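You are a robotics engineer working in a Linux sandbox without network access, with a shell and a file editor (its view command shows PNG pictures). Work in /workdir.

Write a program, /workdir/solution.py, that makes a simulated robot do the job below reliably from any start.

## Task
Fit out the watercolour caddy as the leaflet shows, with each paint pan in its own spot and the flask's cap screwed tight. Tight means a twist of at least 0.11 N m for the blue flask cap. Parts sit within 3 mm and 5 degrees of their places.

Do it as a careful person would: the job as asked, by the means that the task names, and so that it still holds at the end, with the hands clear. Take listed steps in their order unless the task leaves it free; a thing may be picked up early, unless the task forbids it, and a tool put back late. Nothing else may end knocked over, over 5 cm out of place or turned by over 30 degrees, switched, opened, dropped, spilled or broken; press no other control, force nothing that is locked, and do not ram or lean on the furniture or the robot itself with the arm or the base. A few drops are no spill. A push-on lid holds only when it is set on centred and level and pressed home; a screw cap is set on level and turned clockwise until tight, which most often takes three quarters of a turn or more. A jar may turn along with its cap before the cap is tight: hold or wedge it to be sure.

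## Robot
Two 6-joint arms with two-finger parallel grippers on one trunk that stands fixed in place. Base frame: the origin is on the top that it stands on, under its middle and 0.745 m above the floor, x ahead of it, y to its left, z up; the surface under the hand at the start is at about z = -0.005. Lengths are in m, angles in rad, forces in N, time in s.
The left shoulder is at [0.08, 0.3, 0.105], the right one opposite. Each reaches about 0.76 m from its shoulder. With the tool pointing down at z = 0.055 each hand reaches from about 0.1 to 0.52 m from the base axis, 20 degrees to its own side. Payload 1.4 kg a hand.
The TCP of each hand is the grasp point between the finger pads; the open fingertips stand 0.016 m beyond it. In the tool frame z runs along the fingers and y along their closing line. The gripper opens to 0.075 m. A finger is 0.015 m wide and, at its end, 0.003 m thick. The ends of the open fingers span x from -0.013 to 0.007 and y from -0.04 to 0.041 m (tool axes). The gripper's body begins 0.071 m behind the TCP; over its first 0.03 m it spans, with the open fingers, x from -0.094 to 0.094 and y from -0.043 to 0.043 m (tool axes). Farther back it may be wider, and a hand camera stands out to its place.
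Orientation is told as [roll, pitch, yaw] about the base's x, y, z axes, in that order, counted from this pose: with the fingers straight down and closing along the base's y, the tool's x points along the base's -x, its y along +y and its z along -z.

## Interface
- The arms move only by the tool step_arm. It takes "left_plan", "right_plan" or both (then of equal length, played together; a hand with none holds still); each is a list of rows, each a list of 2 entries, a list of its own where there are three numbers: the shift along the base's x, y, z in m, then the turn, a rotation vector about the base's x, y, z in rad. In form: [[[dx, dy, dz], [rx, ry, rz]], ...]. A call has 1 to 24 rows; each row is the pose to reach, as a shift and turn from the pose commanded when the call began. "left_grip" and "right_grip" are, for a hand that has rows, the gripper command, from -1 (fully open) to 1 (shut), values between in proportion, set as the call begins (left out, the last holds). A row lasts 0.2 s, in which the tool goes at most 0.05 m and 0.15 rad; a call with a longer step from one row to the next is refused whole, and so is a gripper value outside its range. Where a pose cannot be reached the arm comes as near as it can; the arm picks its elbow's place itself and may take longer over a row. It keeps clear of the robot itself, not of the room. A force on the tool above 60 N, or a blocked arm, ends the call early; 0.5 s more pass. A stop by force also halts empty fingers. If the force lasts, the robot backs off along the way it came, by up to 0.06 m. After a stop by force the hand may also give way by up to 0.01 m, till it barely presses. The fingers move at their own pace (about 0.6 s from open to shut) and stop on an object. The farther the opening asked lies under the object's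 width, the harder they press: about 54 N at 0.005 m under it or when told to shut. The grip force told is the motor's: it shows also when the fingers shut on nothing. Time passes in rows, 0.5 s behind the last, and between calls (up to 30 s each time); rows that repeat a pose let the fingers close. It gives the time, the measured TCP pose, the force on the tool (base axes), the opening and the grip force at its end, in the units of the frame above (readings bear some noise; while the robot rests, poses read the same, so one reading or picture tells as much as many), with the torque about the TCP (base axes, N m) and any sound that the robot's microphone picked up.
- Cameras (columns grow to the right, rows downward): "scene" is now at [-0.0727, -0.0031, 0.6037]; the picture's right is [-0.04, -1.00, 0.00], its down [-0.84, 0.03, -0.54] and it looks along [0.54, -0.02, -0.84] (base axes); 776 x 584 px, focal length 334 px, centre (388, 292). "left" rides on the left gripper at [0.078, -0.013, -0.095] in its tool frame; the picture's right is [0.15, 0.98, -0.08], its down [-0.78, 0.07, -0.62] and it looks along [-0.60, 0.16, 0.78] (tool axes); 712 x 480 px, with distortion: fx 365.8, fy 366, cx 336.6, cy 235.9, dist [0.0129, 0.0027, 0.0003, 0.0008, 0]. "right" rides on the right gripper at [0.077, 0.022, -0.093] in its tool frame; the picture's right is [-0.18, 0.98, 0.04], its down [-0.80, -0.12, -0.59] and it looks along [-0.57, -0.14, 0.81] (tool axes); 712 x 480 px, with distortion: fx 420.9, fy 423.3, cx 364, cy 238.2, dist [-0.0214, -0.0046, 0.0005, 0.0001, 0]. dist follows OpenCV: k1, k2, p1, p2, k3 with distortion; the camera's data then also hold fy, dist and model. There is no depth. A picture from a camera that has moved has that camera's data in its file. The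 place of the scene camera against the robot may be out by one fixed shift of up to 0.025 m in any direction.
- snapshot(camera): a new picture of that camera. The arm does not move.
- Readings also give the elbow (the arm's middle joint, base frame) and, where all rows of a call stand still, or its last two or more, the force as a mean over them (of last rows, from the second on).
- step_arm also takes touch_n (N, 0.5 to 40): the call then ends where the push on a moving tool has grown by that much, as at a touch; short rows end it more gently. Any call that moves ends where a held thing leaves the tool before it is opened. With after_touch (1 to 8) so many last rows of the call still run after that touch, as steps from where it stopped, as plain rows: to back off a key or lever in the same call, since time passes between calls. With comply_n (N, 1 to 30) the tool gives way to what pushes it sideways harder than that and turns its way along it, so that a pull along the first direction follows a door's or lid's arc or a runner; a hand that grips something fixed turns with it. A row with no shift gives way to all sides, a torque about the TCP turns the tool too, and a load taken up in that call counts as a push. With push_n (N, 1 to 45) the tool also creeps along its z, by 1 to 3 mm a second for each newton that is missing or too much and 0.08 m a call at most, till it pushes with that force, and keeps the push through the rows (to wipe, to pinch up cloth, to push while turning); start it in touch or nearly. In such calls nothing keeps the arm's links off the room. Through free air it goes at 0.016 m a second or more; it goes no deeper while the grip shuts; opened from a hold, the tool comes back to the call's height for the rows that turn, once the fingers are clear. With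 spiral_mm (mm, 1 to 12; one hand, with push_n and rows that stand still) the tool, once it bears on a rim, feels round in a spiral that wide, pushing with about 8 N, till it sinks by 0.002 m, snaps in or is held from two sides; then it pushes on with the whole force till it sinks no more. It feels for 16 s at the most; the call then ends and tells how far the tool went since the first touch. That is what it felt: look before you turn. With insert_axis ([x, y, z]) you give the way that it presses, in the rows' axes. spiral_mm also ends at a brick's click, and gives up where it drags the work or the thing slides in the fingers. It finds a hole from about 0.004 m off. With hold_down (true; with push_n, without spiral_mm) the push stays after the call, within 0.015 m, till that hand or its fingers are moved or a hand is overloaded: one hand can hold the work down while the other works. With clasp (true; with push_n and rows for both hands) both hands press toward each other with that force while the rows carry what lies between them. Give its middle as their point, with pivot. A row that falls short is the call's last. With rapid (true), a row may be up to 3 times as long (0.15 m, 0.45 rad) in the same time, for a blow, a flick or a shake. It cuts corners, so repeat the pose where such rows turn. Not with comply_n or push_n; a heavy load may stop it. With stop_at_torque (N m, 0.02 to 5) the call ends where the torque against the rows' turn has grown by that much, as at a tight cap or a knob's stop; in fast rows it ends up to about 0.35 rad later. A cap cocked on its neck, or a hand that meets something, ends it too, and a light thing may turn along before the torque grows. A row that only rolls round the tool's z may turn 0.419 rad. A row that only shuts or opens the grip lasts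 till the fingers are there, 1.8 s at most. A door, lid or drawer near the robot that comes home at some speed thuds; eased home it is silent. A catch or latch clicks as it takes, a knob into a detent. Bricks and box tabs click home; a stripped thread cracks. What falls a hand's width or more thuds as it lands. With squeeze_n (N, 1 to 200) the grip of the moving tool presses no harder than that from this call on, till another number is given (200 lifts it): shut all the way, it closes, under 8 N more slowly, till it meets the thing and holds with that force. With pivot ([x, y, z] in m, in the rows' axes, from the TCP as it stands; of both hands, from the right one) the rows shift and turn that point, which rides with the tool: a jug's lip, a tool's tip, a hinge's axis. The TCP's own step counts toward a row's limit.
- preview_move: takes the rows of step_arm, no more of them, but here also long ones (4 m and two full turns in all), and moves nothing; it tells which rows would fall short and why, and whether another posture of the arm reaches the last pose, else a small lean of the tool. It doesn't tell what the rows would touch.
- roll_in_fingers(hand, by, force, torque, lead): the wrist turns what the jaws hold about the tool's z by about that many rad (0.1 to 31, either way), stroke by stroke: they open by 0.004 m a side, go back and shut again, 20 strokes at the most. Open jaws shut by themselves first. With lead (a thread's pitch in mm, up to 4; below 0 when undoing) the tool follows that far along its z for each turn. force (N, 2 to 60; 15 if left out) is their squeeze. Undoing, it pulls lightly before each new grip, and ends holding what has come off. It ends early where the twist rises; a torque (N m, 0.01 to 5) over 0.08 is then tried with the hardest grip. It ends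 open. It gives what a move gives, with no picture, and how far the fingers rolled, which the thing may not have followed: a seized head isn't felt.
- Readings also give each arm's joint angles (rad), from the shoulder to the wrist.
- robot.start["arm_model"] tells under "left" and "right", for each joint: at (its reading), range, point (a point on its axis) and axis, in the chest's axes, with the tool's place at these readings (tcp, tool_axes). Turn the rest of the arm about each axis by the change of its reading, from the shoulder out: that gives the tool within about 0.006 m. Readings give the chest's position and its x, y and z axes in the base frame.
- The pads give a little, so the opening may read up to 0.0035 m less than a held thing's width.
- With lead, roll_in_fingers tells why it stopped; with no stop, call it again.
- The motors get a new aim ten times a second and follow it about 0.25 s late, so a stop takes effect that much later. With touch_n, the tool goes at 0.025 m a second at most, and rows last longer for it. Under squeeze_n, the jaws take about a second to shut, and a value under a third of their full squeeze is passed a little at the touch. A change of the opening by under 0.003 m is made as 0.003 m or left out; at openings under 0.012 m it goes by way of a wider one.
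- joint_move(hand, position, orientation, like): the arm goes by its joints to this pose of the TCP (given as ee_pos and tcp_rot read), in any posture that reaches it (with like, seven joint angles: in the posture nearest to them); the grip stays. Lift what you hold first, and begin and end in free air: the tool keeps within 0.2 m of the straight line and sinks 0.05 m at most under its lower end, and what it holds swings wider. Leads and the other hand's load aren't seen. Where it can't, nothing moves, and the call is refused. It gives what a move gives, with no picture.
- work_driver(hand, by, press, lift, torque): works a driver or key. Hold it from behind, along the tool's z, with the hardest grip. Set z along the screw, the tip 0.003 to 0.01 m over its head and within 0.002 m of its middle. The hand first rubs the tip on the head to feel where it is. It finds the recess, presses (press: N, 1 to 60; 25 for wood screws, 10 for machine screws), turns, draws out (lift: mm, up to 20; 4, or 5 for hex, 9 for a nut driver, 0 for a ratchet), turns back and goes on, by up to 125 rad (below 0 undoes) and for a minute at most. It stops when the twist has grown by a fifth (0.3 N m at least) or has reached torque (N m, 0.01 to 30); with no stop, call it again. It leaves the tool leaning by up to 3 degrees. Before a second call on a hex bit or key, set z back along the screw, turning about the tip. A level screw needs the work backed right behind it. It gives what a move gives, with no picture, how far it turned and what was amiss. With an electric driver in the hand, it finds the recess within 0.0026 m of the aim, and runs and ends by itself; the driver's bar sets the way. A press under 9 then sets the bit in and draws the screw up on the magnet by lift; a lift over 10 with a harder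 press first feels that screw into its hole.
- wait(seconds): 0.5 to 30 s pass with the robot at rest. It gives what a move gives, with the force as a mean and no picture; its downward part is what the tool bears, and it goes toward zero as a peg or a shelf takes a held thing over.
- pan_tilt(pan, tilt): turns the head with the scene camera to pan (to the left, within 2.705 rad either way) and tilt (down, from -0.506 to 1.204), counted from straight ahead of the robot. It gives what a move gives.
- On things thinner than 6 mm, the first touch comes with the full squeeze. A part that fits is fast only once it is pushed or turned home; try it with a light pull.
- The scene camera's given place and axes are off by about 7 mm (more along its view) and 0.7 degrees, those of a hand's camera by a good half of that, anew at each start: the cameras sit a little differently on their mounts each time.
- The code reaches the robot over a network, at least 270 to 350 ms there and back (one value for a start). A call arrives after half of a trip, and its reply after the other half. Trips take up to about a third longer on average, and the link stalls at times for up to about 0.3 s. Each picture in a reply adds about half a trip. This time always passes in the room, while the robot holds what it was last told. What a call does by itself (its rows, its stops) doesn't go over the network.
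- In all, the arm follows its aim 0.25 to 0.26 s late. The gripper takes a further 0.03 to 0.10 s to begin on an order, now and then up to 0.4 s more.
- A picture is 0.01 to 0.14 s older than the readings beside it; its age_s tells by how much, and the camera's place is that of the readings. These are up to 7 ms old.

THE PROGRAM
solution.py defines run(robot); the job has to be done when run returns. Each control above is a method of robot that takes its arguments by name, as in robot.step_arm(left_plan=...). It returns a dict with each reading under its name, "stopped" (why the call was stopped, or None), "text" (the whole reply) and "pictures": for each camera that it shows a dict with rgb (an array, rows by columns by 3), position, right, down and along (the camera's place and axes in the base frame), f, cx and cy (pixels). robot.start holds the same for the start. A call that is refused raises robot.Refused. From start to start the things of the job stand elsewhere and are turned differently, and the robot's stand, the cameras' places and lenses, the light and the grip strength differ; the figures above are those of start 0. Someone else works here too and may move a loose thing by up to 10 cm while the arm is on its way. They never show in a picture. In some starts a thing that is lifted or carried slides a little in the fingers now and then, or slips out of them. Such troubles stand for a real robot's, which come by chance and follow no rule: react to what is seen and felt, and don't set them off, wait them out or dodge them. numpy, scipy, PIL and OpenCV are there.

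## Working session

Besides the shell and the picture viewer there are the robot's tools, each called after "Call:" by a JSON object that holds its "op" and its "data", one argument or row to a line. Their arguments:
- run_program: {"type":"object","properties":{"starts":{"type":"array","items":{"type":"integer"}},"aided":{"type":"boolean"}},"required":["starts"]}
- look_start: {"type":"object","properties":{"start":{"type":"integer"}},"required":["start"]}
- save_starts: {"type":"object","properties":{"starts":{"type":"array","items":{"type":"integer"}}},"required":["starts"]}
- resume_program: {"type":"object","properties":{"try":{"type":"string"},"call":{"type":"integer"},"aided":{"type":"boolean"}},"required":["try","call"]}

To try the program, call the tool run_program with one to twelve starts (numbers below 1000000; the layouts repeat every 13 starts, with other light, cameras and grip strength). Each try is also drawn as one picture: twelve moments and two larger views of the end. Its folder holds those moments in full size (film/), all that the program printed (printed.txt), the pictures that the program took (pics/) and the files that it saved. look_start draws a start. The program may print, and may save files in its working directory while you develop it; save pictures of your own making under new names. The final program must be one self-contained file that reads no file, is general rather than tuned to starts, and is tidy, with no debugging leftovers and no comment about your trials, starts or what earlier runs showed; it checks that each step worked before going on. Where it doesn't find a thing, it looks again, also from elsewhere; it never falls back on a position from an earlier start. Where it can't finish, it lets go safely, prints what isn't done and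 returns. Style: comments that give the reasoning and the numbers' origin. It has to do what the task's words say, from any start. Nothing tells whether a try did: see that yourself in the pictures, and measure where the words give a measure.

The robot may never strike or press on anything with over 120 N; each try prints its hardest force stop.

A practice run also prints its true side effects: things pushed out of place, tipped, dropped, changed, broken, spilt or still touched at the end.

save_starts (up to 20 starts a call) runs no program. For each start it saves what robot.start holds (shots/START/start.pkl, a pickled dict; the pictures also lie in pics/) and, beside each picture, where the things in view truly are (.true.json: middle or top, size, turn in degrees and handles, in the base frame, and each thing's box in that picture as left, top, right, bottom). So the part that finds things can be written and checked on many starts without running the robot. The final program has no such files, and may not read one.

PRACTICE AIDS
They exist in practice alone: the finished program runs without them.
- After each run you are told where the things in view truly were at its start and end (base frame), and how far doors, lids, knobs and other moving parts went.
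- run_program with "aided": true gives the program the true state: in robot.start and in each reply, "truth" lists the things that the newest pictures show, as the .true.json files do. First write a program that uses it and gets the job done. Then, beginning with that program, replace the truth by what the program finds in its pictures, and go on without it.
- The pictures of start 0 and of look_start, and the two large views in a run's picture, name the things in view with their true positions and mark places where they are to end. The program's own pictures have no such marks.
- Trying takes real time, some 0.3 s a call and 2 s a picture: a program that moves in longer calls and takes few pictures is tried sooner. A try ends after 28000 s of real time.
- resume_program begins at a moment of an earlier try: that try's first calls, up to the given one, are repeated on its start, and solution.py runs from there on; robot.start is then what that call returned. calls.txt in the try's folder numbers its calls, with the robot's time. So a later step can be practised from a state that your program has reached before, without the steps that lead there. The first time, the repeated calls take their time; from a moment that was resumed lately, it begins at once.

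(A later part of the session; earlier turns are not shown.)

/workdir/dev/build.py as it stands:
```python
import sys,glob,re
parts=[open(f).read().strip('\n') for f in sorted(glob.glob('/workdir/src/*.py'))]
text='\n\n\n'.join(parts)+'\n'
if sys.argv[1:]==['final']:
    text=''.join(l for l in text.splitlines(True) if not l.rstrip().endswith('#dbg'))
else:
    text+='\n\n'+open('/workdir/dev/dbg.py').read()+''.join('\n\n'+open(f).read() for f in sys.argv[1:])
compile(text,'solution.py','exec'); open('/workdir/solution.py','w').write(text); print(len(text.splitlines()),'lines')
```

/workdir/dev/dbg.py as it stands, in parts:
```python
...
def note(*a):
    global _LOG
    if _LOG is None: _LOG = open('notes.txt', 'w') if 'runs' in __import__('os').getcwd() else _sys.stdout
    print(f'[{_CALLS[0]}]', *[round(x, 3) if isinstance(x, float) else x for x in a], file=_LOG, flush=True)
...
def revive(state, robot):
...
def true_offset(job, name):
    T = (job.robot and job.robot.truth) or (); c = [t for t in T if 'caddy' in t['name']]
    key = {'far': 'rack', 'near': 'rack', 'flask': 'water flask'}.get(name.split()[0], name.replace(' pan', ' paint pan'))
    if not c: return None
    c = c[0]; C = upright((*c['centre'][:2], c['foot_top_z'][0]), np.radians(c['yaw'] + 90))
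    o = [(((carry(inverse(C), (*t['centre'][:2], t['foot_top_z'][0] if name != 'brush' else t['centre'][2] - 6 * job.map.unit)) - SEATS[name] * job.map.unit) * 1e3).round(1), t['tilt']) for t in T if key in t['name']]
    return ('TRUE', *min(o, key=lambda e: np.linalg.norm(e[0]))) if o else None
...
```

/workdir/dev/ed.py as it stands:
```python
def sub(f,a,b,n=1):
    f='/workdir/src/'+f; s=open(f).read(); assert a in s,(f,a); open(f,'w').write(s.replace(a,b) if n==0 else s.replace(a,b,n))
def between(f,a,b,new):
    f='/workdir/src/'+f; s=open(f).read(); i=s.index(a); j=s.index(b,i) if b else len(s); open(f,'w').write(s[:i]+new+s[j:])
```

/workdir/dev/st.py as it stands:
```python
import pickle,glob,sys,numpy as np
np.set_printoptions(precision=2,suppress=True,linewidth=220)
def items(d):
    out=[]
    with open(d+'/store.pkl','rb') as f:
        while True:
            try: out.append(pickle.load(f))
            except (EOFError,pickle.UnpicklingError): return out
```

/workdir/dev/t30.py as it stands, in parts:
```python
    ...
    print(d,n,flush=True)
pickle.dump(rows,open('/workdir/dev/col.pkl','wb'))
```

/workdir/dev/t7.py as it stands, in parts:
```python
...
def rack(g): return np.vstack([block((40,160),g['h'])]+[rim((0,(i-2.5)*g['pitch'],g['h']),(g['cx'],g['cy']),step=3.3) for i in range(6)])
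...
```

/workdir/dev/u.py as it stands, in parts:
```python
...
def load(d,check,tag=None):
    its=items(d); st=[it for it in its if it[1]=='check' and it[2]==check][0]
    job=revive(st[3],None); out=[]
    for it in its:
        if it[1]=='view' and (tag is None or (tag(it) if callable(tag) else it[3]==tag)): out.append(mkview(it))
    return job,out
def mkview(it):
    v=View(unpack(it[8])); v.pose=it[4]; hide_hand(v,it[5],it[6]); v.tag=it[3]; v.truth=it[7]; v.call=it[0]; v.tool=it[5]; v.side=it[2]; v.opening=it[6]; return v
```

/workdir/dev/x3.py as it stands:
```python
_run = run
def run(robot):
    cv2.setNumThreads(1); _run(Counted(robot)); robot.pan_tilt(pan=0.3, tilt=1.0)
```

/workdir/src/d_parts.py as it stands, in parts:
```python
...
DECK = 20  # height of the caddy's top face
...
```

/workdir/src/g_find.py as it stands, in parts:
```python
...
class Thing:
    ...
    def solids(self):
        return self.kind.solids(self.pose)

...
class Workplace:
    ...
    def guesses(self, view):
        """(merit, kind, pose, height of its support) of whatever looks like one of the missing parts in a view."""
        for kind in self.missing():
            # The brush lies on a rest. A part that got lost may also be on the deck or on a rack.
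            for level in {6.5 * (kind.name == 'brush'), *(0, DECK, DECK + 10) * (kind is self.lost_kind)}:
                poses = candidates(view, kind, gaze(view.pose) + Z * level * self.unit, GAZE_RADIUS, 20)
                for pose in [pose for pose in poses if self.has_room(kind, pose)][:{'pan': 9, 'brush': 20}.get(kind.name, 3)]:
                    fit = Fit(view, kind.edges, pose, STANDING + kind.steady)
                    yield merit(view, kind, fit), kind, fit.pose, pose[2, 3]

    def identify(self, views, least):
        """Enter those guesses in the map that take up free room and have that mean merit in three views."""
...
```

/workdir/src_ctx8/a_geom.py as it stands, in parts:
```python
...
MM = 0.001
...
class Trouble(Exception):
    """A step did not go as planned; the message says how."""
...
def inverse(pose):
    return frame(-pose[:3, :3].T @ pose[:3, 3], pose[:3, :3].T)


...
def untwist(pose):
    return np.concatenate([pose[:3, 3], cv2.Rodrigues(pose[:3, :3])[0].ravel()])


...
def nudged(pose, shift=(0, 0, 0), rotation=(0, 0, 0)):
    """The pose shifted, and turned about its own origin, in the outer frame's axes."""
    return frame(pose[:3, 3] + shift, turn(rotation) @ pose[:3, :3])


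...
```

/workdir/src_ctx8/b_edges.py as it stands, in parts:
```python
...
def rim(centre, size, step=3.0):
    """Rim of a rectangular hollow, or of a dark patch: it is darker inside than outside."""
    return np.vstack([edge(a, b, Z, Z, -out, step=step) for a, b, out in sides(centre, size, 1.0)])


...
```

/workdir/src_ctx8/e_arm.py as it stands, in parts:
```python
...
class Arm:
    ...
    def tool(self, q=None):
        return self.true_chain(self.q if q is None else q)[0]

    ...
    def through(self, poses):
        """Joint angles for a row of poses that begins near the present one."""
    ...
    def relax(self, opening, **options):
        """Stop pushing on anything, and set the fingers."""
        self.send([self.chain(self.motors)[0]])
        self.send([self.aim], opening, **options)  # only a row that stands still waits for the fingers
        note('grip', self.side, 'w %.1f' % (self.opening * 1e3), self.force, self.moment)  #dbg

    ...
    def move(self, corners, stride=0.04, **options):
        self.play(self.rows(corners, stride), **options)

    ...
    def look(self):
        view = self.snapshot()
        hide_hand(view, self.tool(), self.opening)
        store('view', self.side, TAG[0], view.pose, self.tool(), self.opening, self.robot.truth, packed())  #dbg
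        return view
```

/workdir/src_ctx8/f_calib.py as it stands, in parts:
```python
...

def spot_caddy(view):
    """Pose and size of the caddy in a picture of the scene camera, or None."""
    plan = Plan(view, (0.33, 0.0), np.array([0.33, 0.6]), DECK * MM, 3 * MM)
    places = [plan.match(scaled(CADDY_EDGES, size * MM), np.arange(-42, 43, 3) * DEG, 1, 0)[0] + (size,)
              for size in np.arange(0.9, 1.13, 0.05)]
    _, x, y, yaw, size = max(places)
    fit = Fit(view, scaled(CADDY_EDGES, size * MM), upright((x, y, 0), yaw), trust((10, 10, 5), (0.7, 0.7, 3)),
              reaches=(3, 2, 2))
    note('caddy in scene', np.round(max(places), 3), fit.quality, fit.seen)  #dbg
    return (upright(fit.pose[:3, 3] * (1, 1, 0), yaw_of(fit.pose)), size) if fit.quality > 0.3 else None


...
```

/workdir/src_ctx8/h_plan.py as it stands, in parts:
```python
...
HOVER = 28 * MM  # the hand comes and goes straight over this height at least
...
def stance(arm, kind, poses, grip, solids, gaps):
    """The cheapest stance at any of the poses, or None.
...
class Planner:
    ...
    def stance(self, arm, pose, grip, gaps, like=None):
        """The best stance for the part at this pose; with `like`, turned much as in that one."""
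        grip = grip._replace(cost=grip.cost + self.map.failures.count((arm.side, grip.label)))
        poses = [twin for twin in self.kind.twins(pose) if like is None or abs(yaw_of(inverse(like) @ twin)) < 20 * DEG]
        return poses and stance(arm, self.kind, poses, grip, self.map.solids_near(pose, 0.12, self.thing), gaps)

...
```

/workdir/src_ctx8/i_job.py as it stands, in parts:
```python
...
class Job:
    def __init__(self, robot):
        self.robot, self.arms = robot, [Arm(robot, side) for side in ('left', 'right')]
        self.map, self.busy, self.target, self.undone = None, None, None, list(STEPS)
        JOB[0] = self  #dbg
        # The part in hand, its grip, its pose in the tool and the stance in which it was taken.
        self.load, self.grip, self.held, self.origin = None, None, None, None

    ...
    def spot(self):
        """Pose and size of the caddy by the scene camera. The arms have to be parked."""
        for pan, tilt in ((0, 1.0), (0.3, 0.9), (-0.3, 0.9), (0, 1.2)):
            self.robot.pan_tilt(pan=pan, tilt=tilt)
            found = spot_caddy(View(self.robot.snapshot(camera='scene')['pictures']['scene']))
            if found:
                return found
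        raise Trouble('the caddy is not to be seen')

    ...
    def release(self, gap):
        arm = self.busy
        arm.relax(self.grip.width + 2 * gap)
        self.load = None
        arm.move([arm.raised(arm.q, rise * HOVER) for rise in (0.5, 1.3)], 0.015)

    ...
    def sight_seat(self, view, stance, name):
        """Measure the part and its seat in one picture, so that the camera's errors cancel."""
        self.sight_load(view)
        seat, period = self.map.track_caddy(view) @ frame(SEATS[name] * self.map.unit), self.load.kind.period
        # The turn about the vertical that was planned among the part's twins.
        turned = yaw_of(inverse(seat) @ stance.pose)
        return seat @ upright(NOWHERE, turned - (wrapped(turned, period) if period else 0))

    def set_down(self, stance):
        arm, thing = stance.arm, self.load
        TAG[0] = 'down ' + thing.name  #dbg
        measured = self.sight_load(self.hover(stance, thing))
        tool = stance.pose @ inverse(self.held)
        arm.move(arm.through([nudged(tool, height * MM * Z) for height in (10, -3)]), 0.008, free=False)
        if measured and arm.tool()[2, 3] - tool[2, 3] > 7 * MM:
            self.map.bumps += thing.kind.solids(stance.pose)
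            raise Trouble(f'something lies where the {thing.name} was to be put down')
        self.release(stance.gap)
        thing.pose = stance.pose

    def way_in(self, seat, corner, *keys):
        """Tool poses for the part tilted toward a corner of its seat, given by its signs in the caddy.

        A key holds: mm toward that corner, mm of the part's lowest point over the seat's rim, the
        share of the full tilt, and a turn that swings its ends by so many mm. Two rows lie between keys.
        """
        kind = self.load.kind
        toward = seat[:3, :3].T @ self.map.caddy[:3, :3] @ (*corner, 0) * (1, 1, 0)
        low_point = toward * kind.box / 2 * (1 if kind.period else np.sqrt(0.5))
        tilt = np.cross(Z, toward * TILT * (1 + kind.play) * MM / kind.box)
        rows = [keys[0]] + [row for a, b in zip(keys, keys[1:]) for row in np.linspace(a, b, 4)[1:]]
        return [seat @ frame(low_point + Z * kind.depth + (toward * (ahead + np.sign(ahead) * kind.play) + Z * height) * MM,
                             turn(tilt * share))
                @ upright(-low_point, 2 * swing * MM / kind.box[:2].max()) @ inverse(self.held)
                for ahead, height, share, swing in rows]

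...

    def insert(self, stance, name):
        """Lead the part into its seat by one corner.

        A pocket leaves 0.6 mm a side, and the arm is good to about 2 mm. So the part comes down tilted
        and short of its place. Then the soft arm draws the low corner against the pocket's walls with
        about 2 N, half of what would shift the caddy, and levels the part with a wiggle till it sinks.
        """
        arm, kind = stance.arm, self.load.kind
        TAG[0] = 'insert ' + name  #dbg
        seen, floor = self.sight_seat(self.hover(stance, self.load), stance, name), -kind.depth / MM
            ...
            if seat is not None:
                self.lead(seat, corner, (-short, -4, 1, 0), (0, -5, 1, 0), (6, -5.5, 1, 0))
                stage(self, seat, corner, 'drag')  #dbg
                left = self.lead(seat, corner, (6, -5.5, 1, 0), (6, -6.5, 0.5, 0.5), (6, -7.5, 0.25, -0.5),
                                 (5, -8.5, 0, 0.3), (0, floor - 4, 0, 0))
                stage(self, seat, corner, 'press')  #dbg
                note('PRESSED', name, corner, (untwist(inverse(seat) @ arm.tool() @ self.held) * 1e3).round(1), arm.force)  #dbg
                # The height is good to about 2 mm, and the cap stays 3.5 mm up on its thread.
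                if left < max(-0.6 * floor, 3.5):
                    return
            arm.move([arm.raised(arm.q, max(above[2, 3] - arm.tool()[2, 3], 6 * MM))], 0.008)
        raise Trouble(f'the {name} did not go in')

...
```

View /workdir/v/a.jpg

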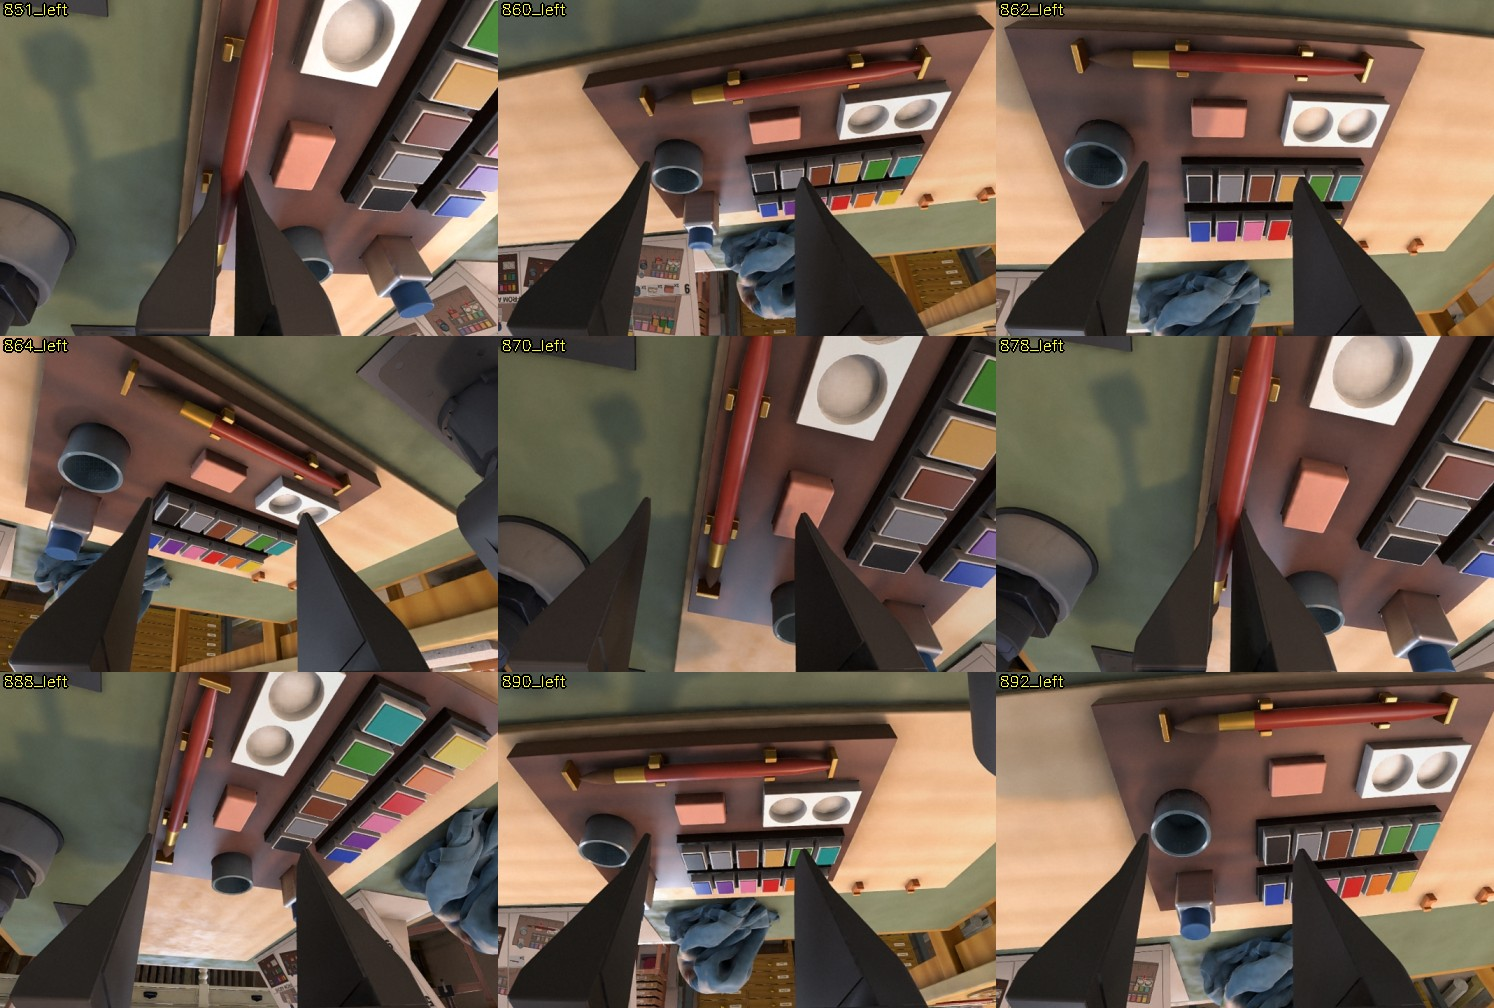

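```bash
cd /workdir; cat dev/dbg.py | head -90; cat > /tmp/e.py <<'EOF'
import sys; sys.path.insert(0,'/workdir/dev')
from ed import *
sub('f_calib.py','''def spot_caddy(view):
    """Pose and size of the caddy in a picture of the scene camera, or None."""''','''def spot_caddy(view, sizes):
    """The caddy's pose in a picture of the scene camera and which of the sizes it has, or None."""''')
sub('f_calib.py',"for size in np.arange(0.9, 1.13, 0.05)]","for size in sizes]")
sub('i_job.py',"        JOB[0] = self  #dbg\n","        self.sizes = np.arange(0.9, 1.13, 0.05)\n        JOB[0] = self  #dbg\n")
sub('i_job.py',"""['pictures']['scene']))
            if found:
""","""['pictures']['scene']), self.sizes)
            if found:
                # One size larger would look the same 18 mm farther off, so later pictures keep to this one.
                self.sizes = found[1:]
""")
between('i_job.py',"        tool = stance.pose @ inverse(self.held)\n        arm.move(arm.through([nudged(tool, height","    def way_in",
'''        tool = stance.pose @ inverse(self.held)
        for _ in range(4):
            arm.move(arm.through([nudged(tool, height * MM * Z) for height in (10, -3)]), 0.008, free=False)
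            if measured and arm.tool()[2, 3] - tool[2, 3] > 7 * MM:
                self.map.bumps += thing.kind.solids(stance.pose)
                raise Trouble(f'something lies where the {thing.name} was to be put down')
            self.release(stance.gap)
            # A low, light part can cling to an open finger. A gentle new grip above its place both tells and cures that.
            if thing.kind.box[2] < HOVER:
                arm.relax(0, squeeze_n=8)
            if thing.kind.box[2] > HOVER or arm.opening < self.grip.width / 2:
                thing.pose = stance.pose
                return
            self.load = thing
        raise Trouble(f'the {thing.name} clings to a finger')

''')
sub('i_job.py','''    def insert(self, stance, name):
''','''    def looks_sunk(self, stance, name):
        """Whether a picture, too, shows the held part below its seat's rim. A pressing arm bends by up to 5 mm."""
        self.busy.relax(0)
        seat = self.sight_seat(self.busy.look(), stance, name)
        note('SUNK', name, (untwist(inverse(seat) @ self.load.pose) * 1e3).round(1), true_offset(self, name))  #dbg
        return (inverse(seat) @ self.load.pose)[2, 3] < max(0.65 * self.load.kind.depth, 4.5 * MM)

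    def insert(self, stance, name):
''')
sub('i_job.py',"if left < max(-0.6 * floor, 3.5):","if left < max(-0.6 * floor, 3.5) and self.looks_sunk(stance, name):")
sub('g_find.py',"""may also be on the deck or on a rack.
            for level in {6.5 * (kind.name == 'brush'), *(0, DECK, DECK + 10) * (kind is self.lost_kind)}:""","""may also be beside the board, on the deck or on a rack.
            for level in {6.5 * (kind.name == 'brush'), *(0, -12, DECK, DECK + 10) * (kind is self.lost_kind)}:""")
EOF
python3 /tmp/e.py; grep -l "TROUBLE" runs/0[23]*/notes.txt | tr '\n' ' '
```

```text
import pickle, time as _time, sys as _sys
np.set_printoptions(precision=3, suppress=True, linewidth=220)
_LOG = None; _CALLS = [0]; _STORE = []
def note(*a):
    global _LOG
    if _LOG is None: _LOG = open('notes.txt', 'w') if 'runs' in __import__('os').getcwd() else _sys.stdout
    print(f'[{_CALLS[0]}]', *[round(x, 3) if isinstance(x, float) else x for x in a], file=_LOG, flush=True)
def store(*a):
    with open('store.pkl', 'ab') as f: pickle.dump((_CALLS[0],) + a, f)
class Counted:
    def __init__(s, r): s.r = r; s.start = r.start; s.Refused = r.Refused; s.last = r.start; s.truth = r.start.get('truth')
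    def __getattr__(s, n):
        def f(**kw):
            r = getattr(s.r, n)(**kw); _CALLS[0] += 1; s.last = r if n != 'snapshot' else s.last
            if n == 'snapshot': _PIC[0] = r['pictures'][kw['camera']]
            if n == 'snapshot' and r.get('truth'): s.truth = r['truth']
            for l in r['text'].split('\n'):
                if n != 'snapshot' and not l.startswith(('left_', 'right_', 'time_s', 'chest', 'head pan', 'left joints allow', 'right joints allow')) and l.strip(): note('TEXT', l)
            return r
        return f
_PIC = [None]
def packed():
    return {k: (cv2.imencode('.jpg', np.asarray(v), [1, 96, cv2.IMWRITE_JPEG_SAMPLING_FACTOR, cv2.IMWRITE_JPEG_SAMPLING_FACTOR_444])[1] if k == 'rgb' else v) for k, v in _PIC[0].items()}
TAG = ['']; JOB = [None]
def checkpoint(job, name):
    keep = job.robot; job.robot = None
    for a in job.arms: a.robot = None; a.sample_view.image = None
    def plain(o):
        if isinstance(o, (Job, Arm, Workplace, Thing, View, Solid)): return {'__c': type(o).__name__, **{k: plain(v) for k, v in o.__dict__.items()}}
        if isinstance(o, Kind): return {'__k': o.name}
        if isinstance(o, Stance): return None
        if isinstance(o, Grip): return {"__g": tuple(o)}
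        if isinstance(o, list): return [plain(v) for v in o]
        if isinstance(o, dict): return {k: plain(v) for k, v in o.items()}
        return o
    store('check', name, plain(job)); note('CHECKPOINT', name, 'cpu %.0f' % _time.process_time(), 't %.0f' % keep.last['time_s'])
    job.robot = keep
    for a in job.arms: a.robot = keep
def revive(state, robot):
    kinds = {n: Kind(n, state['map']['unit']) for n in Kind.TABLE}
    def back(o):
        if isinstance(o, dict) and '__k' in o: return kinds[o['__k']]
        if isinstance(o, dict) and '__c' in o:
            r = object.__new__(globals()[o['__c']]); r.__dict__.update({k: back(v) for k, v in o.items() if k != '__c'}); return r
        if isinstance(o, dict) and "__g" in o: return Grip(*(o["__g"] + (0,))[:4])
        if isinstance(o, list): return [back(v) for v in o]
        if isinstance(o, dict): return {k: back(v) for k, v in o.items()}
        return o
    job = back(state); job.robot = robot; JOB[0] = job
    for a in job.arms: a.robot = robot
    if job.busy: job.busy = [a for a in job.arms if a.side == job.busy.side][0]
    for t in job.map.things: t.colours = [paint_costs(np.exp(c[1] - c[2])) if isinstance(c, tuple) else c for c in t.colours]
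    for t in job.map.things: t.__dict__.setdefault('caught', False)
    for k, v in dict(caddy_lost=False, lost_kind=None, bumps=[], failures=[]).items(): job.map.__dict__.setdefault(k, v)
    job.__dict__.setdefault('undone', [n for n in STEPS if not any(t.seated and t.name == n for t in job.map.things)]); job.__dict__.setdefault('origin', None)
    for k in ("load", "target"):
        if getattr(job, k, None) and job.map.things: setattr(job, k, min(job.map.things, key=lambda t: np.abs(t.pose - getattr(job, k).pose).sum()))
    return job
def true_offset(job, name):
    T = (job.robot and job.robot.truth) or (); c = [t for t in T if 'caddy' in t['name']]
    key = {'far': 'rack', 'near': 'rack', 'flask': 'water flask'}.get(name.split()[0], name.replace(' pan', ' paint pan'))
    if not c: return None
    c = c[0]; C = upright((*c['centre'][:2], c['foot_top_z'][0]), np.radians(c['yaw'] + 90))
    o = [(((carry(inverse(C), (*t['centre'][:2], t['foot_top_z'][0] if name != 'brush' else t['centre'][2] - 6 * job.map.unit)) - SEATS[name] * job.map.unit) * 1e3).round(1), t['tilt']) for t in T if key in t['name']]
    return ('TRUE', *min(o, key=lambda e: np.linalg.norm(e[0]))) if o else None
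def resume(robot, run, name, nth=0):
    its = []
    with open(f'/workdir/runs/{run}/store.pkl', 'rb') as f:
        while True:
            try: it = pickle.load(f)
            except EOFError: break
            if it[1] == 'check' and it[2] == name: its.append(it)
    _CALLS[0] = its[nth][0]; cv2.setNumThreads(1)
    return revive(its[nth][3], Counted(robot))
def truths(job, *keys):
    return [(t['name'], t['centre'], t.get('yaw'), t.get('tilt'), t.get('foot_top_z'), t.get('size')) for t in job.robot.truth or () if any(k in t['name'] for k in keys)]
STAGES = [False]
def stage(job, seat, corner, tag, snap=True):
    arm = job.busy; name = TAG[0].split(' ', 1)[1]
    P = arm.tool() @ job.held; R = job.map.caddy[:3, :3]
    est = (carry(P, Z * job.load.kind.box[2] / 2) - seat[:3, 3]) @ R; est[2] = (carry(inverse(seat) @ P, job.load.kind.sole())[:, 2]).min()
    if snap and STAGES[0]: arm.snapshot()
    note('STAGE', name, arm.side, job.grip.label, corner, tag, (est * 1e3).round(1), true_offset(job, name) if STAGES[0] or not snap else '', arm.force)
runs/021_start52/notes.txt runs/022_start65/notes.txt runs/022_start66/notes.txt runs/022_start67/notes.txt runs/022_start70/notes.txt runs/023_start69/notes.txt runs/024_start69/notes.txt runs/025_start71/notes.txt runs/026_start72/notes.txt runs/026_start73/notes.txt runs/026_start75/notes.txt runs/027_start72/notes.txt runs/027_start74/notes.txt runs/027_start78/notes.txt runs/027_start79/notes.txt runs/027_start80/notes.txt runs/027_start81/notes.txt runs/027_start82/notes.txt runs/027_start83/notes.txt runs/028_start72/notes.txt runs/029_start74/notes.txt runs/029_start78/notes.txt runs/029_start79/notes.txt runs/029_start80/notes.txt runs/029_start82/notes.txt runs/029_start83/notes.txt runs/030_start84/notes.txt runs/031_start97/notes.txt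 runs/032_start110/notes.txt 
```

```bash
cd /workdir/dev; cat > t49.py <<'EOF'
from u import *
import u
G=[]
u.note=lambda *a:G.append(a)
for d in sorted(glob.glob('/workdir/runs/029*')+glob.glob('/workdir/runs/032*')+glob.glob('/workdir/runs/026*')):
    its=items(d)
    for i,it in enumerate(its):
        if it[1]=='check' and it[2]=='trouble':
            vs=[]
            for j in its[i+1:]:
                if j[1]=='view':
                    if j[3]!='survey': break
                    vs.append(j)
            if not vs or len(vs)>14: continue
            job=revive(it[3],None); m=job.map; t=job.target
            if t is None or t.seated: continue
            m.things.remove(t); m.lost_kind=t.kind; G.clear(); m.identify([mkview(v) for v in vs],.62)
            print(d[-3:],it[0],t.name,len(vs),[(round(float(g[2]),2),int(g[6][2])) for g in G if g[0]=='guess'][:4],flush=True)
EOF
timeout 560 python3 t49.py 2>&1 | head -40
```

```text
t73 231 orange pan 4 [(0.73, 0), (0.57, 18), (0.53, 18), (0.51, -11)]
Traceback (most recent call last):
  File "/workdir/dev/t49.py", line 6, in <module>
    its=items(d)
  File "/workdir/dev/st.py", line 5, in items
    with open(d+'/store.pkl','rb') as f:
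         ~~~~^^^^^^^^^^^^^^^^^^^^^
FileNotFoundError: [Errno 2] No such file or directory: '/workdir/runs/026_start74/store.pkl'
```

```bash
cd /workdir/dev; sed -i "s/^    its=items(d)/    if not os.path.exists(d+'\/store.pkl'): continue\n    its=items(d)/" t49.py; timeout 560 python3 t49.py 2>&1 | head -40
```

```text
t73 231 orange pan 4 [(0.73, 0), (0.57, 18), (0.53, 18), (0.51, -11)]
t75 144 rack 4 [(0.72, 0)]
t75 684 eraser 4 [(0.68, 0)]
t74 307 purple pan 4 [(0.88, 0)]
t78 248 yellow pan 5 [(0.74, 0), (0.54, 20), (0.51, 20)]
t78 482 green pan 3 [(0.8, 0)]
t79 981 green pan 4 [(0.87, 0), (0.56, -11), (0.55, 28)]
t82 751 dish 5 [(0.95, 0)]
t83 126 rack 3 [(0.74, 0)]
t83 772 cup 5 [(0.83, 0)]
110 651 cap 5 [(0.88, 0)]
110 798 dish 7 [(0.9, 0)]
```

```bash
cd /workdir; python3 dev/build.py dev/x3.py
```

```text
1894 lines
```

Call:
{"op": "run_program", "data": {
  "starts": [88],
  "aided": true
}}

```text
start 88: the program ran to its end; ended at 3400 s after 1540 calls; force stops 0; side effects: none; picture: runs/041_start88/film.png
truly, at the start (base frame, m): walnut watercolour caddy middle [0.275, 0.174, 0.02], turned -86.0 degrees; black pan rack middle [0.425, 0.176, 0.01], turned 94.0 degrees; black pan rack middle [0.448, -0.163, 0.01], turned -86.0 degrees; yellow paint pan middle [0.206, 0.356, 0.01], turned 58.0 degrees; red paint pan middle [0.27, -0.098, 0.01], turned -93.0 degrees; pink paint pan middle [0.341, 0.409, 0.01], turned 122.0 degrees; purple paint pan middle [0.288, 0.358, 0.01], turned 70.0 degrees; blue paint pan middle [0.389, -0.169, 0.01], turned 128.0 degrees; teal paint pan middle [0.32, -0.118, 0.01], turned -175.0 degrees; green paint pan middle [0.328, -0.167, 0.01], turned -92.0 degrees; beige paint pan middle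 [0.375, -0.114, 0.01], turned 69.0 degrees; brown paint pan middle [0.265, -0.155, 0.01], turned -128.0 degrees; grey paint pan middle [0.361, 0.365, 0.01], turned 63.0 degrees; square water flask middle [0.369, -0.253, 0.036], turned 74.0 degrees; small rinsing cup middle [0.461, -0.285, 0.022], turned -55.0 degrees; twin mixing dish middle [0.269, -0.301, 0.011], turned 7.0 degrees
truly, at the end (base frame, m): walnut watercolour caddy middle [0.275, 0.174, 0.02], turned -86.0 degrees; black pan rack middle [0.35, 0.228, 0.025], turned 94.0 degrees; black pan rack middle [0.289, 0.224, 0.025], turned -86.0 degrees; yellow paint pan middle [0.345, 0.298, 0.036], turned 94.0 degrees; orange paint pan middle [0.347, 0.27, 0.036], turned -85.0 degrees; red paint pan middle [0.349, 0.242, 0.036], turned -86.0 degrees; pink paint pan middle [0.351, 0.214, 0.036], turned 94.0 degrees; purple paint pan middle [0.353, 0.186, 0.036], turned -86.0 degrees; blue paint pan middle [0.354, 0.158, 0.036], turned 94.0 degrees; teal paint pan middle [0.284, 0.294, 0.036], turned 94.0 degrees; green paint pan middle [0.286, 0.266, 0.036], turned -86.0 degrees; beige paint pan middle [0.288, 0.238, 0.036], turned 94.0 degrees; brown paint pan middle [0.289, 0.21, 0.036], turned -86.0 degrees; grey paint pan middle [0.291, 0.182, 0.036], turned -86.0 degrees; black paint pan middle [0.294, 0.154, 0.036], turned -86.0 degrees; square water flask middle [0.353, 0.077, 0.043], turned -176.0 degrees
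While fitting the flask: the flask is not where it was.
While fitting the cap: the fingers did not close on the cap.
While fitting the cap: the cap is not to be seen.
While fitting the cap: the cap is not where it was.
While fitting the cap: the cap is not where it was.
While fitting the cap: the cap is not where it was.
Giving up: fitting the cap did not succeed.
Traceback (most recent call last):
  File "solution.py", line 1796, in run
    job.assemble()
    ~~~~~~~~~~~~^^
  File "solution.py", line 1778, in assemble
    self.persist(f'fitting the {name}', lambda: self.fit_in(name))
    ~~~~~~~~~~~~^^^^^^^^^^^^^^^^^^^^^^^^^^^^^^^^^^^^^^^^^^^^^^^^^^
  File "solution.py", line 1753, in persist
    raise Trouble(f'{what} did not succeed')
<run_path>.Trouble: fitting the cap did not succeed
Not done: cap, eraser, dish, cup, brush
```

```bash
cd /workdir; grep SUNK runs/041_start88/notes.txt | cut -c1-140; n=$(grep -m1 "CHECKPOINT black" runs/041_start88/notes.txt | tr -d '[' | cut -d']' -f1); m=$(grep -m1 "did not close on the cap" runs/041_start88/notes.txt | tr -d '[' | cut -d']' -f1); awk -F'[][]' -v n=$n -v m=$m '$2>=n && $2<=m' runs/041_start88/notes.txt | grep -v "guess" | awk -F'[][]' -v m=$m '$2>m-25 || !/ play /' | cut -c1-170
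```

```text
[126] SUNK far rack [0.2 0.9 1.2 2.8 1.7 1.6] ('TRUE', array([-0.4,  0.2,  0.9]), 0)
[165] SUNK near rack [-0.3 -0.3  0.7 -0.4 -8.3 -0.2] ('TRUE', array([0.2, 0.4, 0.9]), 0)
[191] SUNK yellow pan [ 0.9 -1.   1.9 40.9  0.9 -5. ] ('TRUE', array([ 0.5, -1.1,  0.1]), 4)
[215] SUNK orange pan [ 0.2 -0.4  1.   6.  11.1  3.2] ('TRUE', array([ 0.6, -0. ,  0.1]), 1)
[240] SUNK red pan [-0.   1.6 -0.1 20.6  9.5  4.1] ('TRUE', array([0.6, 0.1, 1.1]), 1)
[262] SUNK pink pan [ 0.2 -0.4  1.2 -2.1  3.6  2.8] ('TRUE', array([0.7, 0.1, 0.1]), 0)
[287] SUNK purple pan [ 0.2  1.  -0.2 54.8 -0.2  5.1] ('TRUE', array([0.7, 0.2, 0.1]), 2)
[331] SUNK blue pan [-0.2  3.3 -0.6 93.9  6.1  2.6] ('TRUE', array([0.8, 1.3, 1.1]), 2)
[357] SUNK teal pan [ 0.4  0.2  1.5 31.4  5.8  2.7] ('TRUE', array([ 1. , -0.8,  2.1]), 1)
[401] SUNK green pan [-0.1  2.7 -0.3 64.4  0.9  2.9] ('TRUE', array([1.1, 0.2, 2.1]), 1)
[443] SUNK beige pan [ 0.1 -0.2  2.  -1.   4.3 -4.4] ('TRUE', array([ 1.1, -0.7,  1.1]), 1)
[485] SUNK brown pan [-0.4  1.3 -1.2 -4.6  4.7  0.6] ('TRUE', array([1.2, 0.4, 1.1]), 2)
[513] SUNK grey pan [ 0.2  0.5  1.2 24.2  5.7 -2.2] ('TRUE', array([ 0.2, -0.4,  0.1]), 1)
[542] SUNK black pan [ 0.1  0.4 -0.9 -0.3  2.5 -0.9] ('TRUE', array([1.3, 0.6, 0.1]), 2)
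[604] SUNK flask [  2.6  -1.4  -1.2 -17.2  -3.8  -2.2] ('TRUE', array([ 0.7,  0.8, -0.6]), 1)
[650] SUNK cap [-2.8  3.   7.5  9.6 12.8  6.6] ('TRUE', array([ 5.8,  2.4, 12.9]), 2)
[548] caddy 0.753 484 [ 0.9 -0.6  0.5 -6.  -1.  -2.8]
[548] SEATED black pan 0.82 1.0 off 0.589 [ 0.2  0.9 -0.  29.  -3.8  2.7] ('TRUE', array([1.3, 0.6, 0.1]), 0)
[548] CHECKPOINT black pan cpu 76 t 1107
[548] ROUTE flask right False 0.482 0.632 (0, 0, 0)
[553] track flask 0.565 1.0 [  0.3  -0.4   0.1   5.7   7.5 -28.5] z 0.1
[553] COLOUR flask None
[553] track cap 0.842 0.745 [-2.8 -2.6 -0.1 -5.   5.4  0.7] z -0.1
[557] grip right w 36.2 [ 1.   0.7 -0.2] [-0.01 -0.01  0.03]
[557] stray flask [-0.3  0.  -0.6  0.  -0.2 -0. ] gap 0.006 cost 0.481 dw -0.6
[559] SLID 0.523 0.572 [ -0.5   0.5  -0.5   1.1 -25.2   2. ]
[559] held flask 0.523 0.663 [ -0.5   0.5  -0.3   1.1 -21.6   1.1]
[562] grip right w 44.2 [0.9 0.8 1.1] [ 0.03 -0.02  0.04]
[563] ROUTE flask left True 0.454 0.856 (0, 0, 0)
[568] track flask 0.391 1.0 [  0.1  -2.3   0.5  -9.5 -17.7   1.4] z 0.5
[568] TROUBLE the flask is not where it was
[568] CHECKPOINT trouble cpu 76 t 1159
[570] grip left w 74.6 [-0.4 -0.2  0.3] [-0.01  0.04  0.04]
[580] ROUTE flask left True 0.979 1.299 (0, 0.25, 0)
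[585] track flask 0.546 1.0 [  1.3  -8.6  -0.3  -4.2 -13.6  34.9] z -0.3
[585] COLOUR flask None
[590] grip left w 36.2 [0.4 0.  0. ] [ 0.02 -0.01  0.01]
[590] stray flask [-0.8  0.  -0.3 -0.  -0.7  0. ] gap 0.006 cost 0.983 dw -0.6
[592] SLID 0.503 0.476 [  -0.9   -0.3   -0.2    9.7 -126.2   -9.8]
[592] held flask 0.503 0.724 [  3.6   0.   -5.   14.8 -18.   -2.9]
[592] caddy 0.759 492 [-3.3 -0.6  2.6 -3.4  9.7 -2.6]
[594] held flask 0.71 0.694 [ 1.2 -0.6 -1.  13.3 -9.9  4.1]
[594] caddy 0.75 451 [ 1.7  0.7  1.2 -5.7 -2.6  2. ]
[594] STAGE flask left (0, 0.25, 0) (1, 1) look [-5.9 -4.2 20. ] ('TRUE', array([-7.6, -2.7, 21.4]), 7) [-0.1 -0.1 -1.7]
[598] STAGE flask left (0, 0.25, 0) (1, 1) touch [-5.  -2.5  9.4]  [ 0.9 -0.1  1.3]
[599] STAGE flask left (0, 0.25, 0) (1, 1) touch [-4.3 -2.5  9.4]  [ 1.  -0.3  5.1]
[599] FELT -1.193
[600] STAGE flask left (0, 0.25, 0) (1, 1) drag [4.5 2.7 6.1]  [ 0.3 -1.9  0. ]
[601] STAGE flask left (0, 0.25, 0) (1, 1) press [ 0.8 -0.6 -0.3]  [-1.5  0.8  2.9]
[601] PRESSED flask (1, 1) [ 0.9 -1.  -0.1 -7.9 -2.4 -0.4] [-1.5  0.8  2.9]
[603] grip left w 36.2 [0.1 1.2 0.5] [-0.01 -0.01 -0.02]
[604] held flask 0.587 0.684 [-0.  -0.   0.   4.1  4.3  0.5]
[604] caddy 0.728 365 [-1.2  0.2  2.1 -0.7  3.5  0.5]
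[604] SUNK flask [  2.6  -1.4  -1.2 -17.2  -3.8  -2.2] ('TRUE', array([ 0.7,  0.8, -0.6]), 1)
[606] grip left w 44.2 [-0.2  0.3  0.4] [-0.03 -0.01 -0.01]
[609] grip left w 74.9 [ 0.2 -0.7  0.2] [0.01 0.03 0.02]
[610] caddy 0.787 457 [ 1.  -0.1  1.4 -7.9  2.  -1.4]
[610] SEATED flask 0.719 1.0 off 3.427 [  2.1  -0.6  -2.2 -17.2   0.4 -13.4] ('TRUE', array([ 0.7,  0.8, -0.6]), 0)
[610] CHECKPOINT flask cpu 79 t 1248
[610] ROUTE cap right False 0.346 0.565 (0, 0, 0)
[614] track cap 0.822 1.0 [ 0.6  2.4  0.2 -0.9  2.1 -6.3] z 0.1
[614] COLOUR cap None
[619] grip right w 26.9 [ 0.1  0.  -0.4] [-0.04 -0.02 -0.01]
[619] stray cap [-0.5 -0.   0.9  0.   5.5 -0. ] gap 0.006 cost 0.347 dw -1.2
[622] held cap 0.969 0.574 [-1.1 -0.2  0.3  0.7  0.5  0. ]
[625] grip right w 35.8 [0.3 0.6 0.3] [0.01 0.   0.02]
[628] grip right w 0.0 [1.  0.6 0.1] [-0.02  0.02  0.05]
[628] ROUTE cap left True 0.433 1.012 (0, 0, 0)
[632] track cap 0.542 1.0 [-4.  -4.6  0.3  1.6 -2.  -4.6] z 0.3
[632] COLOUR cap None
[636] play left 4 False [ -0.8  -3.8 -12.8  19.1  -0.9  -0.5] [0.1 0.3 4.4 2.2 1.6 0.4] [-2.4  0.9  3.3] w 40.0
[637] play left 5 False [ -1.8  -5.2 -15.6  23.3  -0.9  -0.7] [0.5 0.4 5.6 2.2 1.6 1.2] [-0.7  1.1  4.2] w 40.0
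[639] grip left w 26.9 [ 0.4 -0.2 -0.4] [0.01 0.   0.04]
[639] stray cap [-0.2 -0.   2.5 -0.   0.9  0. ] gap 0.006 cost 0.437 dw -1.2
[640] play left 15 True [2.4 0.1 0.9 3.8 1.1 4.6] [-1.3  0.3 -0.2  4.   2.7  2.2] [-0.1  1.4 -1. ] w 26.9
[641] held cap 0.564 0.611 [ 0.   0.8 -0.2 -1.9 14.1 -0. ]
[641] caddy 0.632 278 [ 0.1 -0.2  1.2 -4.2 -2.7  4.5]
[642] play left 5 True [ 2.1  3.  -3.7  2.9  1.2  3.4] [-0.2 -0.5 -0.1  2.4  0.8  1.3] [-1.1  0.3  0.5] w 26.9
[643] held cap 0.568 0.611 [ 0.1  0.1 -0.1 -0.1 -0.5 -0. ]
[643] caddy 0.632 272 [ 2.4  0.4  2.3 -1.4 -5.9  3.2]
[643] STAGE cap left (0, 0, 0) (0, 0) look [-2.8 -0.7 18.5] ('TRUE', array([ 1.8,  2.7, 24.9]), 1) [-1.1  0.3  0.5]
[644] play left 4 True [-2.1 -2.6 -0.6 -2.8 -1.8 -5.9] [ 1.  -0.3  1.1 -5.4 -3.3 -3.7] [ 0.1  0.5 -1.4] w 26.9
[645] play left 4 True [-1.5 -1.2  1.4 -0.5 -0.2  1.1] [ 0.1  0.6  0.1 -0.4 -0.1  2.7] [ 0.2 -0.1 -0.9] w 26.9
[646] play left 10 False [-3.1  1.3 -8.2  5.3 -0.2 -0.1] [ 1.3  0.4  1.6 -1.2 -1.   3. ] [ 2.1 -1.8  0. ] w 26.9
[646] STAGE cap left (0, 0, 0) (0, 0) drag [1.2 0.3 8.4]  [ 2.1 -1.8  0. ]
[647] play left 16 False [ -0.3 -12.3 -27.2  21.9   2.    6.3] [  1.6  -0.8  11.3 -10.  -14.1   6.7] [ 0.9 -1.1  3.8] w 26.9
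[647] STAGE cap left (0, 0, 0) (0, 0) press [ 1.7 -1.1  5.7]  [ 0.9 -1.1  3.8]
[647] PRESSED cap (0, 0) [-1.1  2.   6.  16.2  6.   6.7] [ 0.9 -1.1  3.8]
[649] grip left w 26.9 [-0.4  0.6  0.5] [ 0.02 -0.01 -0.02]
[650] held cap 0.614 0.611 [ 0.2 -0.  -0.3  0.   0.8  0. ]
[650] caddy 0.621 272 [-1.4 -0.2  0.9 -9.4 -5.4 -2.8]
[650] SUNK cap [-2.8  3.   7.5  9.6 12.8  6.6] ('TRUE', array([ 5.8,  2.4, 12.9]), 2)
[652] grip left w 35.8 [-1.   0.1 -0.8] [-0.04  0.04 -0.01]
[653] play left 8 True [-0.   0.3 -5.9  0.8 -0.   0. ] [ 0.8 -0.7  1.4 -3.1 -3.5  0. ] [ 0.4 -0.4  0. ] w 35.8
[653] STROKE left (0, 0.25, 0) 30
[655] play left 38 True [ -1.7   9.7 -13.2   9.2   3.4   0. ] [ 1.5  0.4 -0.1  6.1  2.5  1.6] [ 0.2 -0.1 -0.1] w 74.9
[656] caddy 0.612 843 [ -0.8  -0.9   0.6 -10.9  -1.6  -7.7]
[657] play left 6 True [-1.6  2.6 -3.3  9.4  1.8  2.6] [-0.5  1.5 -0.   6.2  5.2  4. ] [ 0.1  1.2 -0.8] w 46.7
[658] play left 4 True [-0.6  2.6 -1.3  4.3  2.2 -1.2] [-0.3  1.  -0.6  5.2  3.4 -0.6] [-0.4  0.5  0. ] w 43.8
[660] grip left w 11.5 [0.2 0.  0.8] [-0.01  0.    0.  ]
[660] TROUBLE the fingers did not close on the cap
[660] CHECKPOINT trouble cpu 82 t 1360
```

```bash
cd /workdir; grep -E "mount|calib|in scene" runs/041_start88/notes.txt | cut -c1-420; grep -E "sight left" runs/041_start88/notes.txt | tail -10; grep -E "ROUTE|track|held|FELT|STAGE.*look" runs/041_start88/notes.txt | awk -F'[][]' '($2>130 && $2<166) || ($2>290 && $2<335) || ($2>360 && $2<402)' | cut -c1-150
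```

```text
[4] caddy in scene [0.609 0.288 0.174 0.105 1.1  ] 0.894 1.0
[24] mount left [-6.5  4.4 -3.9  2.1 -0.2 -2.5] 0.969
[24] calib [0.8 2.5 1.5 1.2 0.5 1.9 0.4 1.3 0.7 1.5] [array([  3.,  -3.,   0., -22.,  -7.,  -1., -30., -35., -77.,  -0.,  17.,  27.,  76.,  30.,   0.,  -1.,   0.,  -2.])]
[24] calib [0.8 2.5 1.4 1.2 0.5 1.9 0.4 1.3 0.7 1.5] [array([  3.,  -3.,   0., -22.,  -7.,  -0., -30., -35., -77.,   0.,  17.,  27.,  76.,  30.,  -0.,  -1.,   0.,  -2.])]
[46] mount right [ 0.6 -0.2  2.8  6.  -0.3 -3.6] 0.964
[46] calib [1.4 0.8 1.1 0.6 0.6 1.5 0.9 0.7 0.8 1.9] [array([  7.,  -3.,   2.,  14.,  -4.,  -7., -31.,  28.,  27.,   0.,  44.,  28.,  73.,  20.,   0.,  -0.,  -0.,  -2.])]
[46] calib [1.4 0.8 1.1 0.6 0.6 1.5 0.9 0.7 0.8 1.9] [array([  7.,  -3.,   2.,  14.,  -4.,  -7., -31.,  28.,  27.,   0.,  44.,  27.,  73.,  20.,  -0.,  -0.,  -0.,  -2.])]
[49] caddy in scene [0.609 0.288 0.174 0.105 1.1  ] 0.89 1.0
[49] calib [0.8 2.5 1.5 1.2 0.5 1.9 0.5 1.3 0.7 1.5 1.4 0.8 1.1 0.6 0.6 1.5 0.9 0.7 0.8 1.9] [array([  3.,  -3.,   0., -22.,  -6.,  -1., -31., -35., -77.,  -0.,  17.,  28.,  76.,  30.,   0.,  -0.,   0.,  -2.]), array([  7.,  -3.,   1.,  14.,  -5.,  -8., -29.,  28.,  27.,   0.,  44.,  27.,  73.,  20.,   0.,  -0.,  -0.,  -2.])]
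[49] CHECKPOINT calib cpu 9 t 108
[24] sight left 0.888 0.549 [ 0. -0.  0. -5.  3.  2.]
[24] sight left 0.834 0.765 [  1.  -2.   1. -15.   5.  -1.]
[24] sight left 0.87 0.569 [ 0. -1. -1. -6. -3. -8.]
[24] sight left 0.833 0.792 [-1. -0. -0. -7.  7.  2.]
[24] sight left 0.868 0.726 [-1.  0. -0. -1.  2.  2.]
[24] sight left 0.884 0.701 [  1.  -3.   1. -13.  -0.   0.]
[24] sight left 0.923 0.606 [-0.  1.  0.  3.  2. -0.]
[24] sight left 0.938 0.628 [-2.  1. -1.  5.  4. -7.]
[24] sight left 0.93 0.575 [-0.  1. -0.  0.  4. -1.]
[24] sight left 0.882 0.821 [-2.  1. -2.  8.  7. -0.]
[132] ROUTE near rack right False 0.769 0.686 (1, 0, 0)
[136] track rack 0.925 0.88 [-2.3 -0.1 -2.8 -2.3 14.3 -2.2] z -2.8
[136] track blue pan 0.642 0.867 [  0.8  -2.   -0.6   5.2 -11.7  12.2] z -0.6
[142] held rack 0.873 0.593 [ 2.4 -0.2  0.3 -2.3 -4.  -2.7]
[148] ROUTE near rack left True 0.634 0.782 (1, 0, 0)
[151] track rack 0.919 0.835 [ 0.6 -0.3  3.4 -8.8  3.6 -4.3] z 3.4
[151] track red pan 0.593 0.819 [3.1 0.2 0.3 0.3 3.5 4.1] z 0.3
[157] held rack 0.855 0.764 [ 2.2  0.5 -0.1  9.4 -3.  -0. ]
[159] held rack 0.89 0.764 [ 0.   0.  -0.1  3.2  0.6 -0.6]
[159] STAGE near rack left (1, 0, 0) (1, 1) look [-6.  -7.3 12.1] ('TRUE', array([-5.4, -7.2, 11.9]), 4) [ 0.7  0.1 -0.7]
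[160] FELT -0.137
[165] held rack 0.823 0.76 [ 0.1 -0.1 -0.2  1.4  5.7 -0.4]
[293] ROUTE blue pan right False 0.638 0.706 (1, 0, 0)
[298] track blue pan 0.79 1.0 [ -0.5   0.4  -0.3  -6.    1.2 -21.3] z -0.9
[298] track green pan 0.675 0.446 [  0.9  -1.4  -0.1   1.8  -4.3 -45.8] z -0.1
[298] track beige pan 0.518 1.0 [ 0.2 -0.5 -0.1 -2.7 -2.8 -1.1] z -0.1
[304] held blue pan 0.831 0.663 [-1.9 -0.3 -0.6  2.5 -3.4 -1.9]
[310] ROUTE blue pan left True 0.469 0.855 (1, 0, 0)
[315] track blue pan 0.81 1.0 [ 1.5 -6.1  0.3  1.7  0.5 -8.8] z 0.3
[322] held blue pan 0.901 0.667 [ 0.9 -0.  -1.6  0.6 10.  -2.6]
[324] held blue pan 0.894 0.654 [ 0.5  0.1 -0.8 -1.6  2.3 -2.2]
[324] STAGE blue pan left (1, 0, 0) (1, 1) look [-6.1 -4.3 11.9] ('TRUE', array([-5.5, -2.3, 13.1]), 10) [-0.2  0.2 -0.9]
[326] FELT -1.981
[331] held blue pan 0.713 0.654 [ -0.1  -0.2   0.2   1.9 -92.1   0.2]
[363] ROUTE green pan right False 0.423 0.622 (1, 0, 0)
[367] track green pan 0.824 1.0 [ 1.   1.8 -0.5 -3.5 -4.7 -3.5] z -0.4
[373] held green pan 0.864 0.639 [-2.  -0.4  0.6  5.2 20.3 -2. ]
[379] ROUTE green pan left True 0.505 0.785 (1, 0, 0)
[384] track green pan 0.815 1.0 [ 1.8 -5.4  0.2  0.9 -5.6  0.7] z 0.2
[392] held green pan 0.898 0.667 [-0.  -0.1 -1.6  0.5  8.7 -1.8]
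[394] held green pan 0.894 0.654 [ 0.5  0.1 -0.8 -0.9  2.9 -2.3]
[394] STAGE green pan left (1, 0, 0) (1, 1) look [-6.1 -4.4 13.8] ('TRUE', array([-5.1, -3.3, 16.1]), 11) [-1.1  0.  -0.2]
[396] FELT -2.192
[401] held green pan 0.67 0.667 [  0.5  -0.1  -0.7  -0.1 -67.5   0.1]
```

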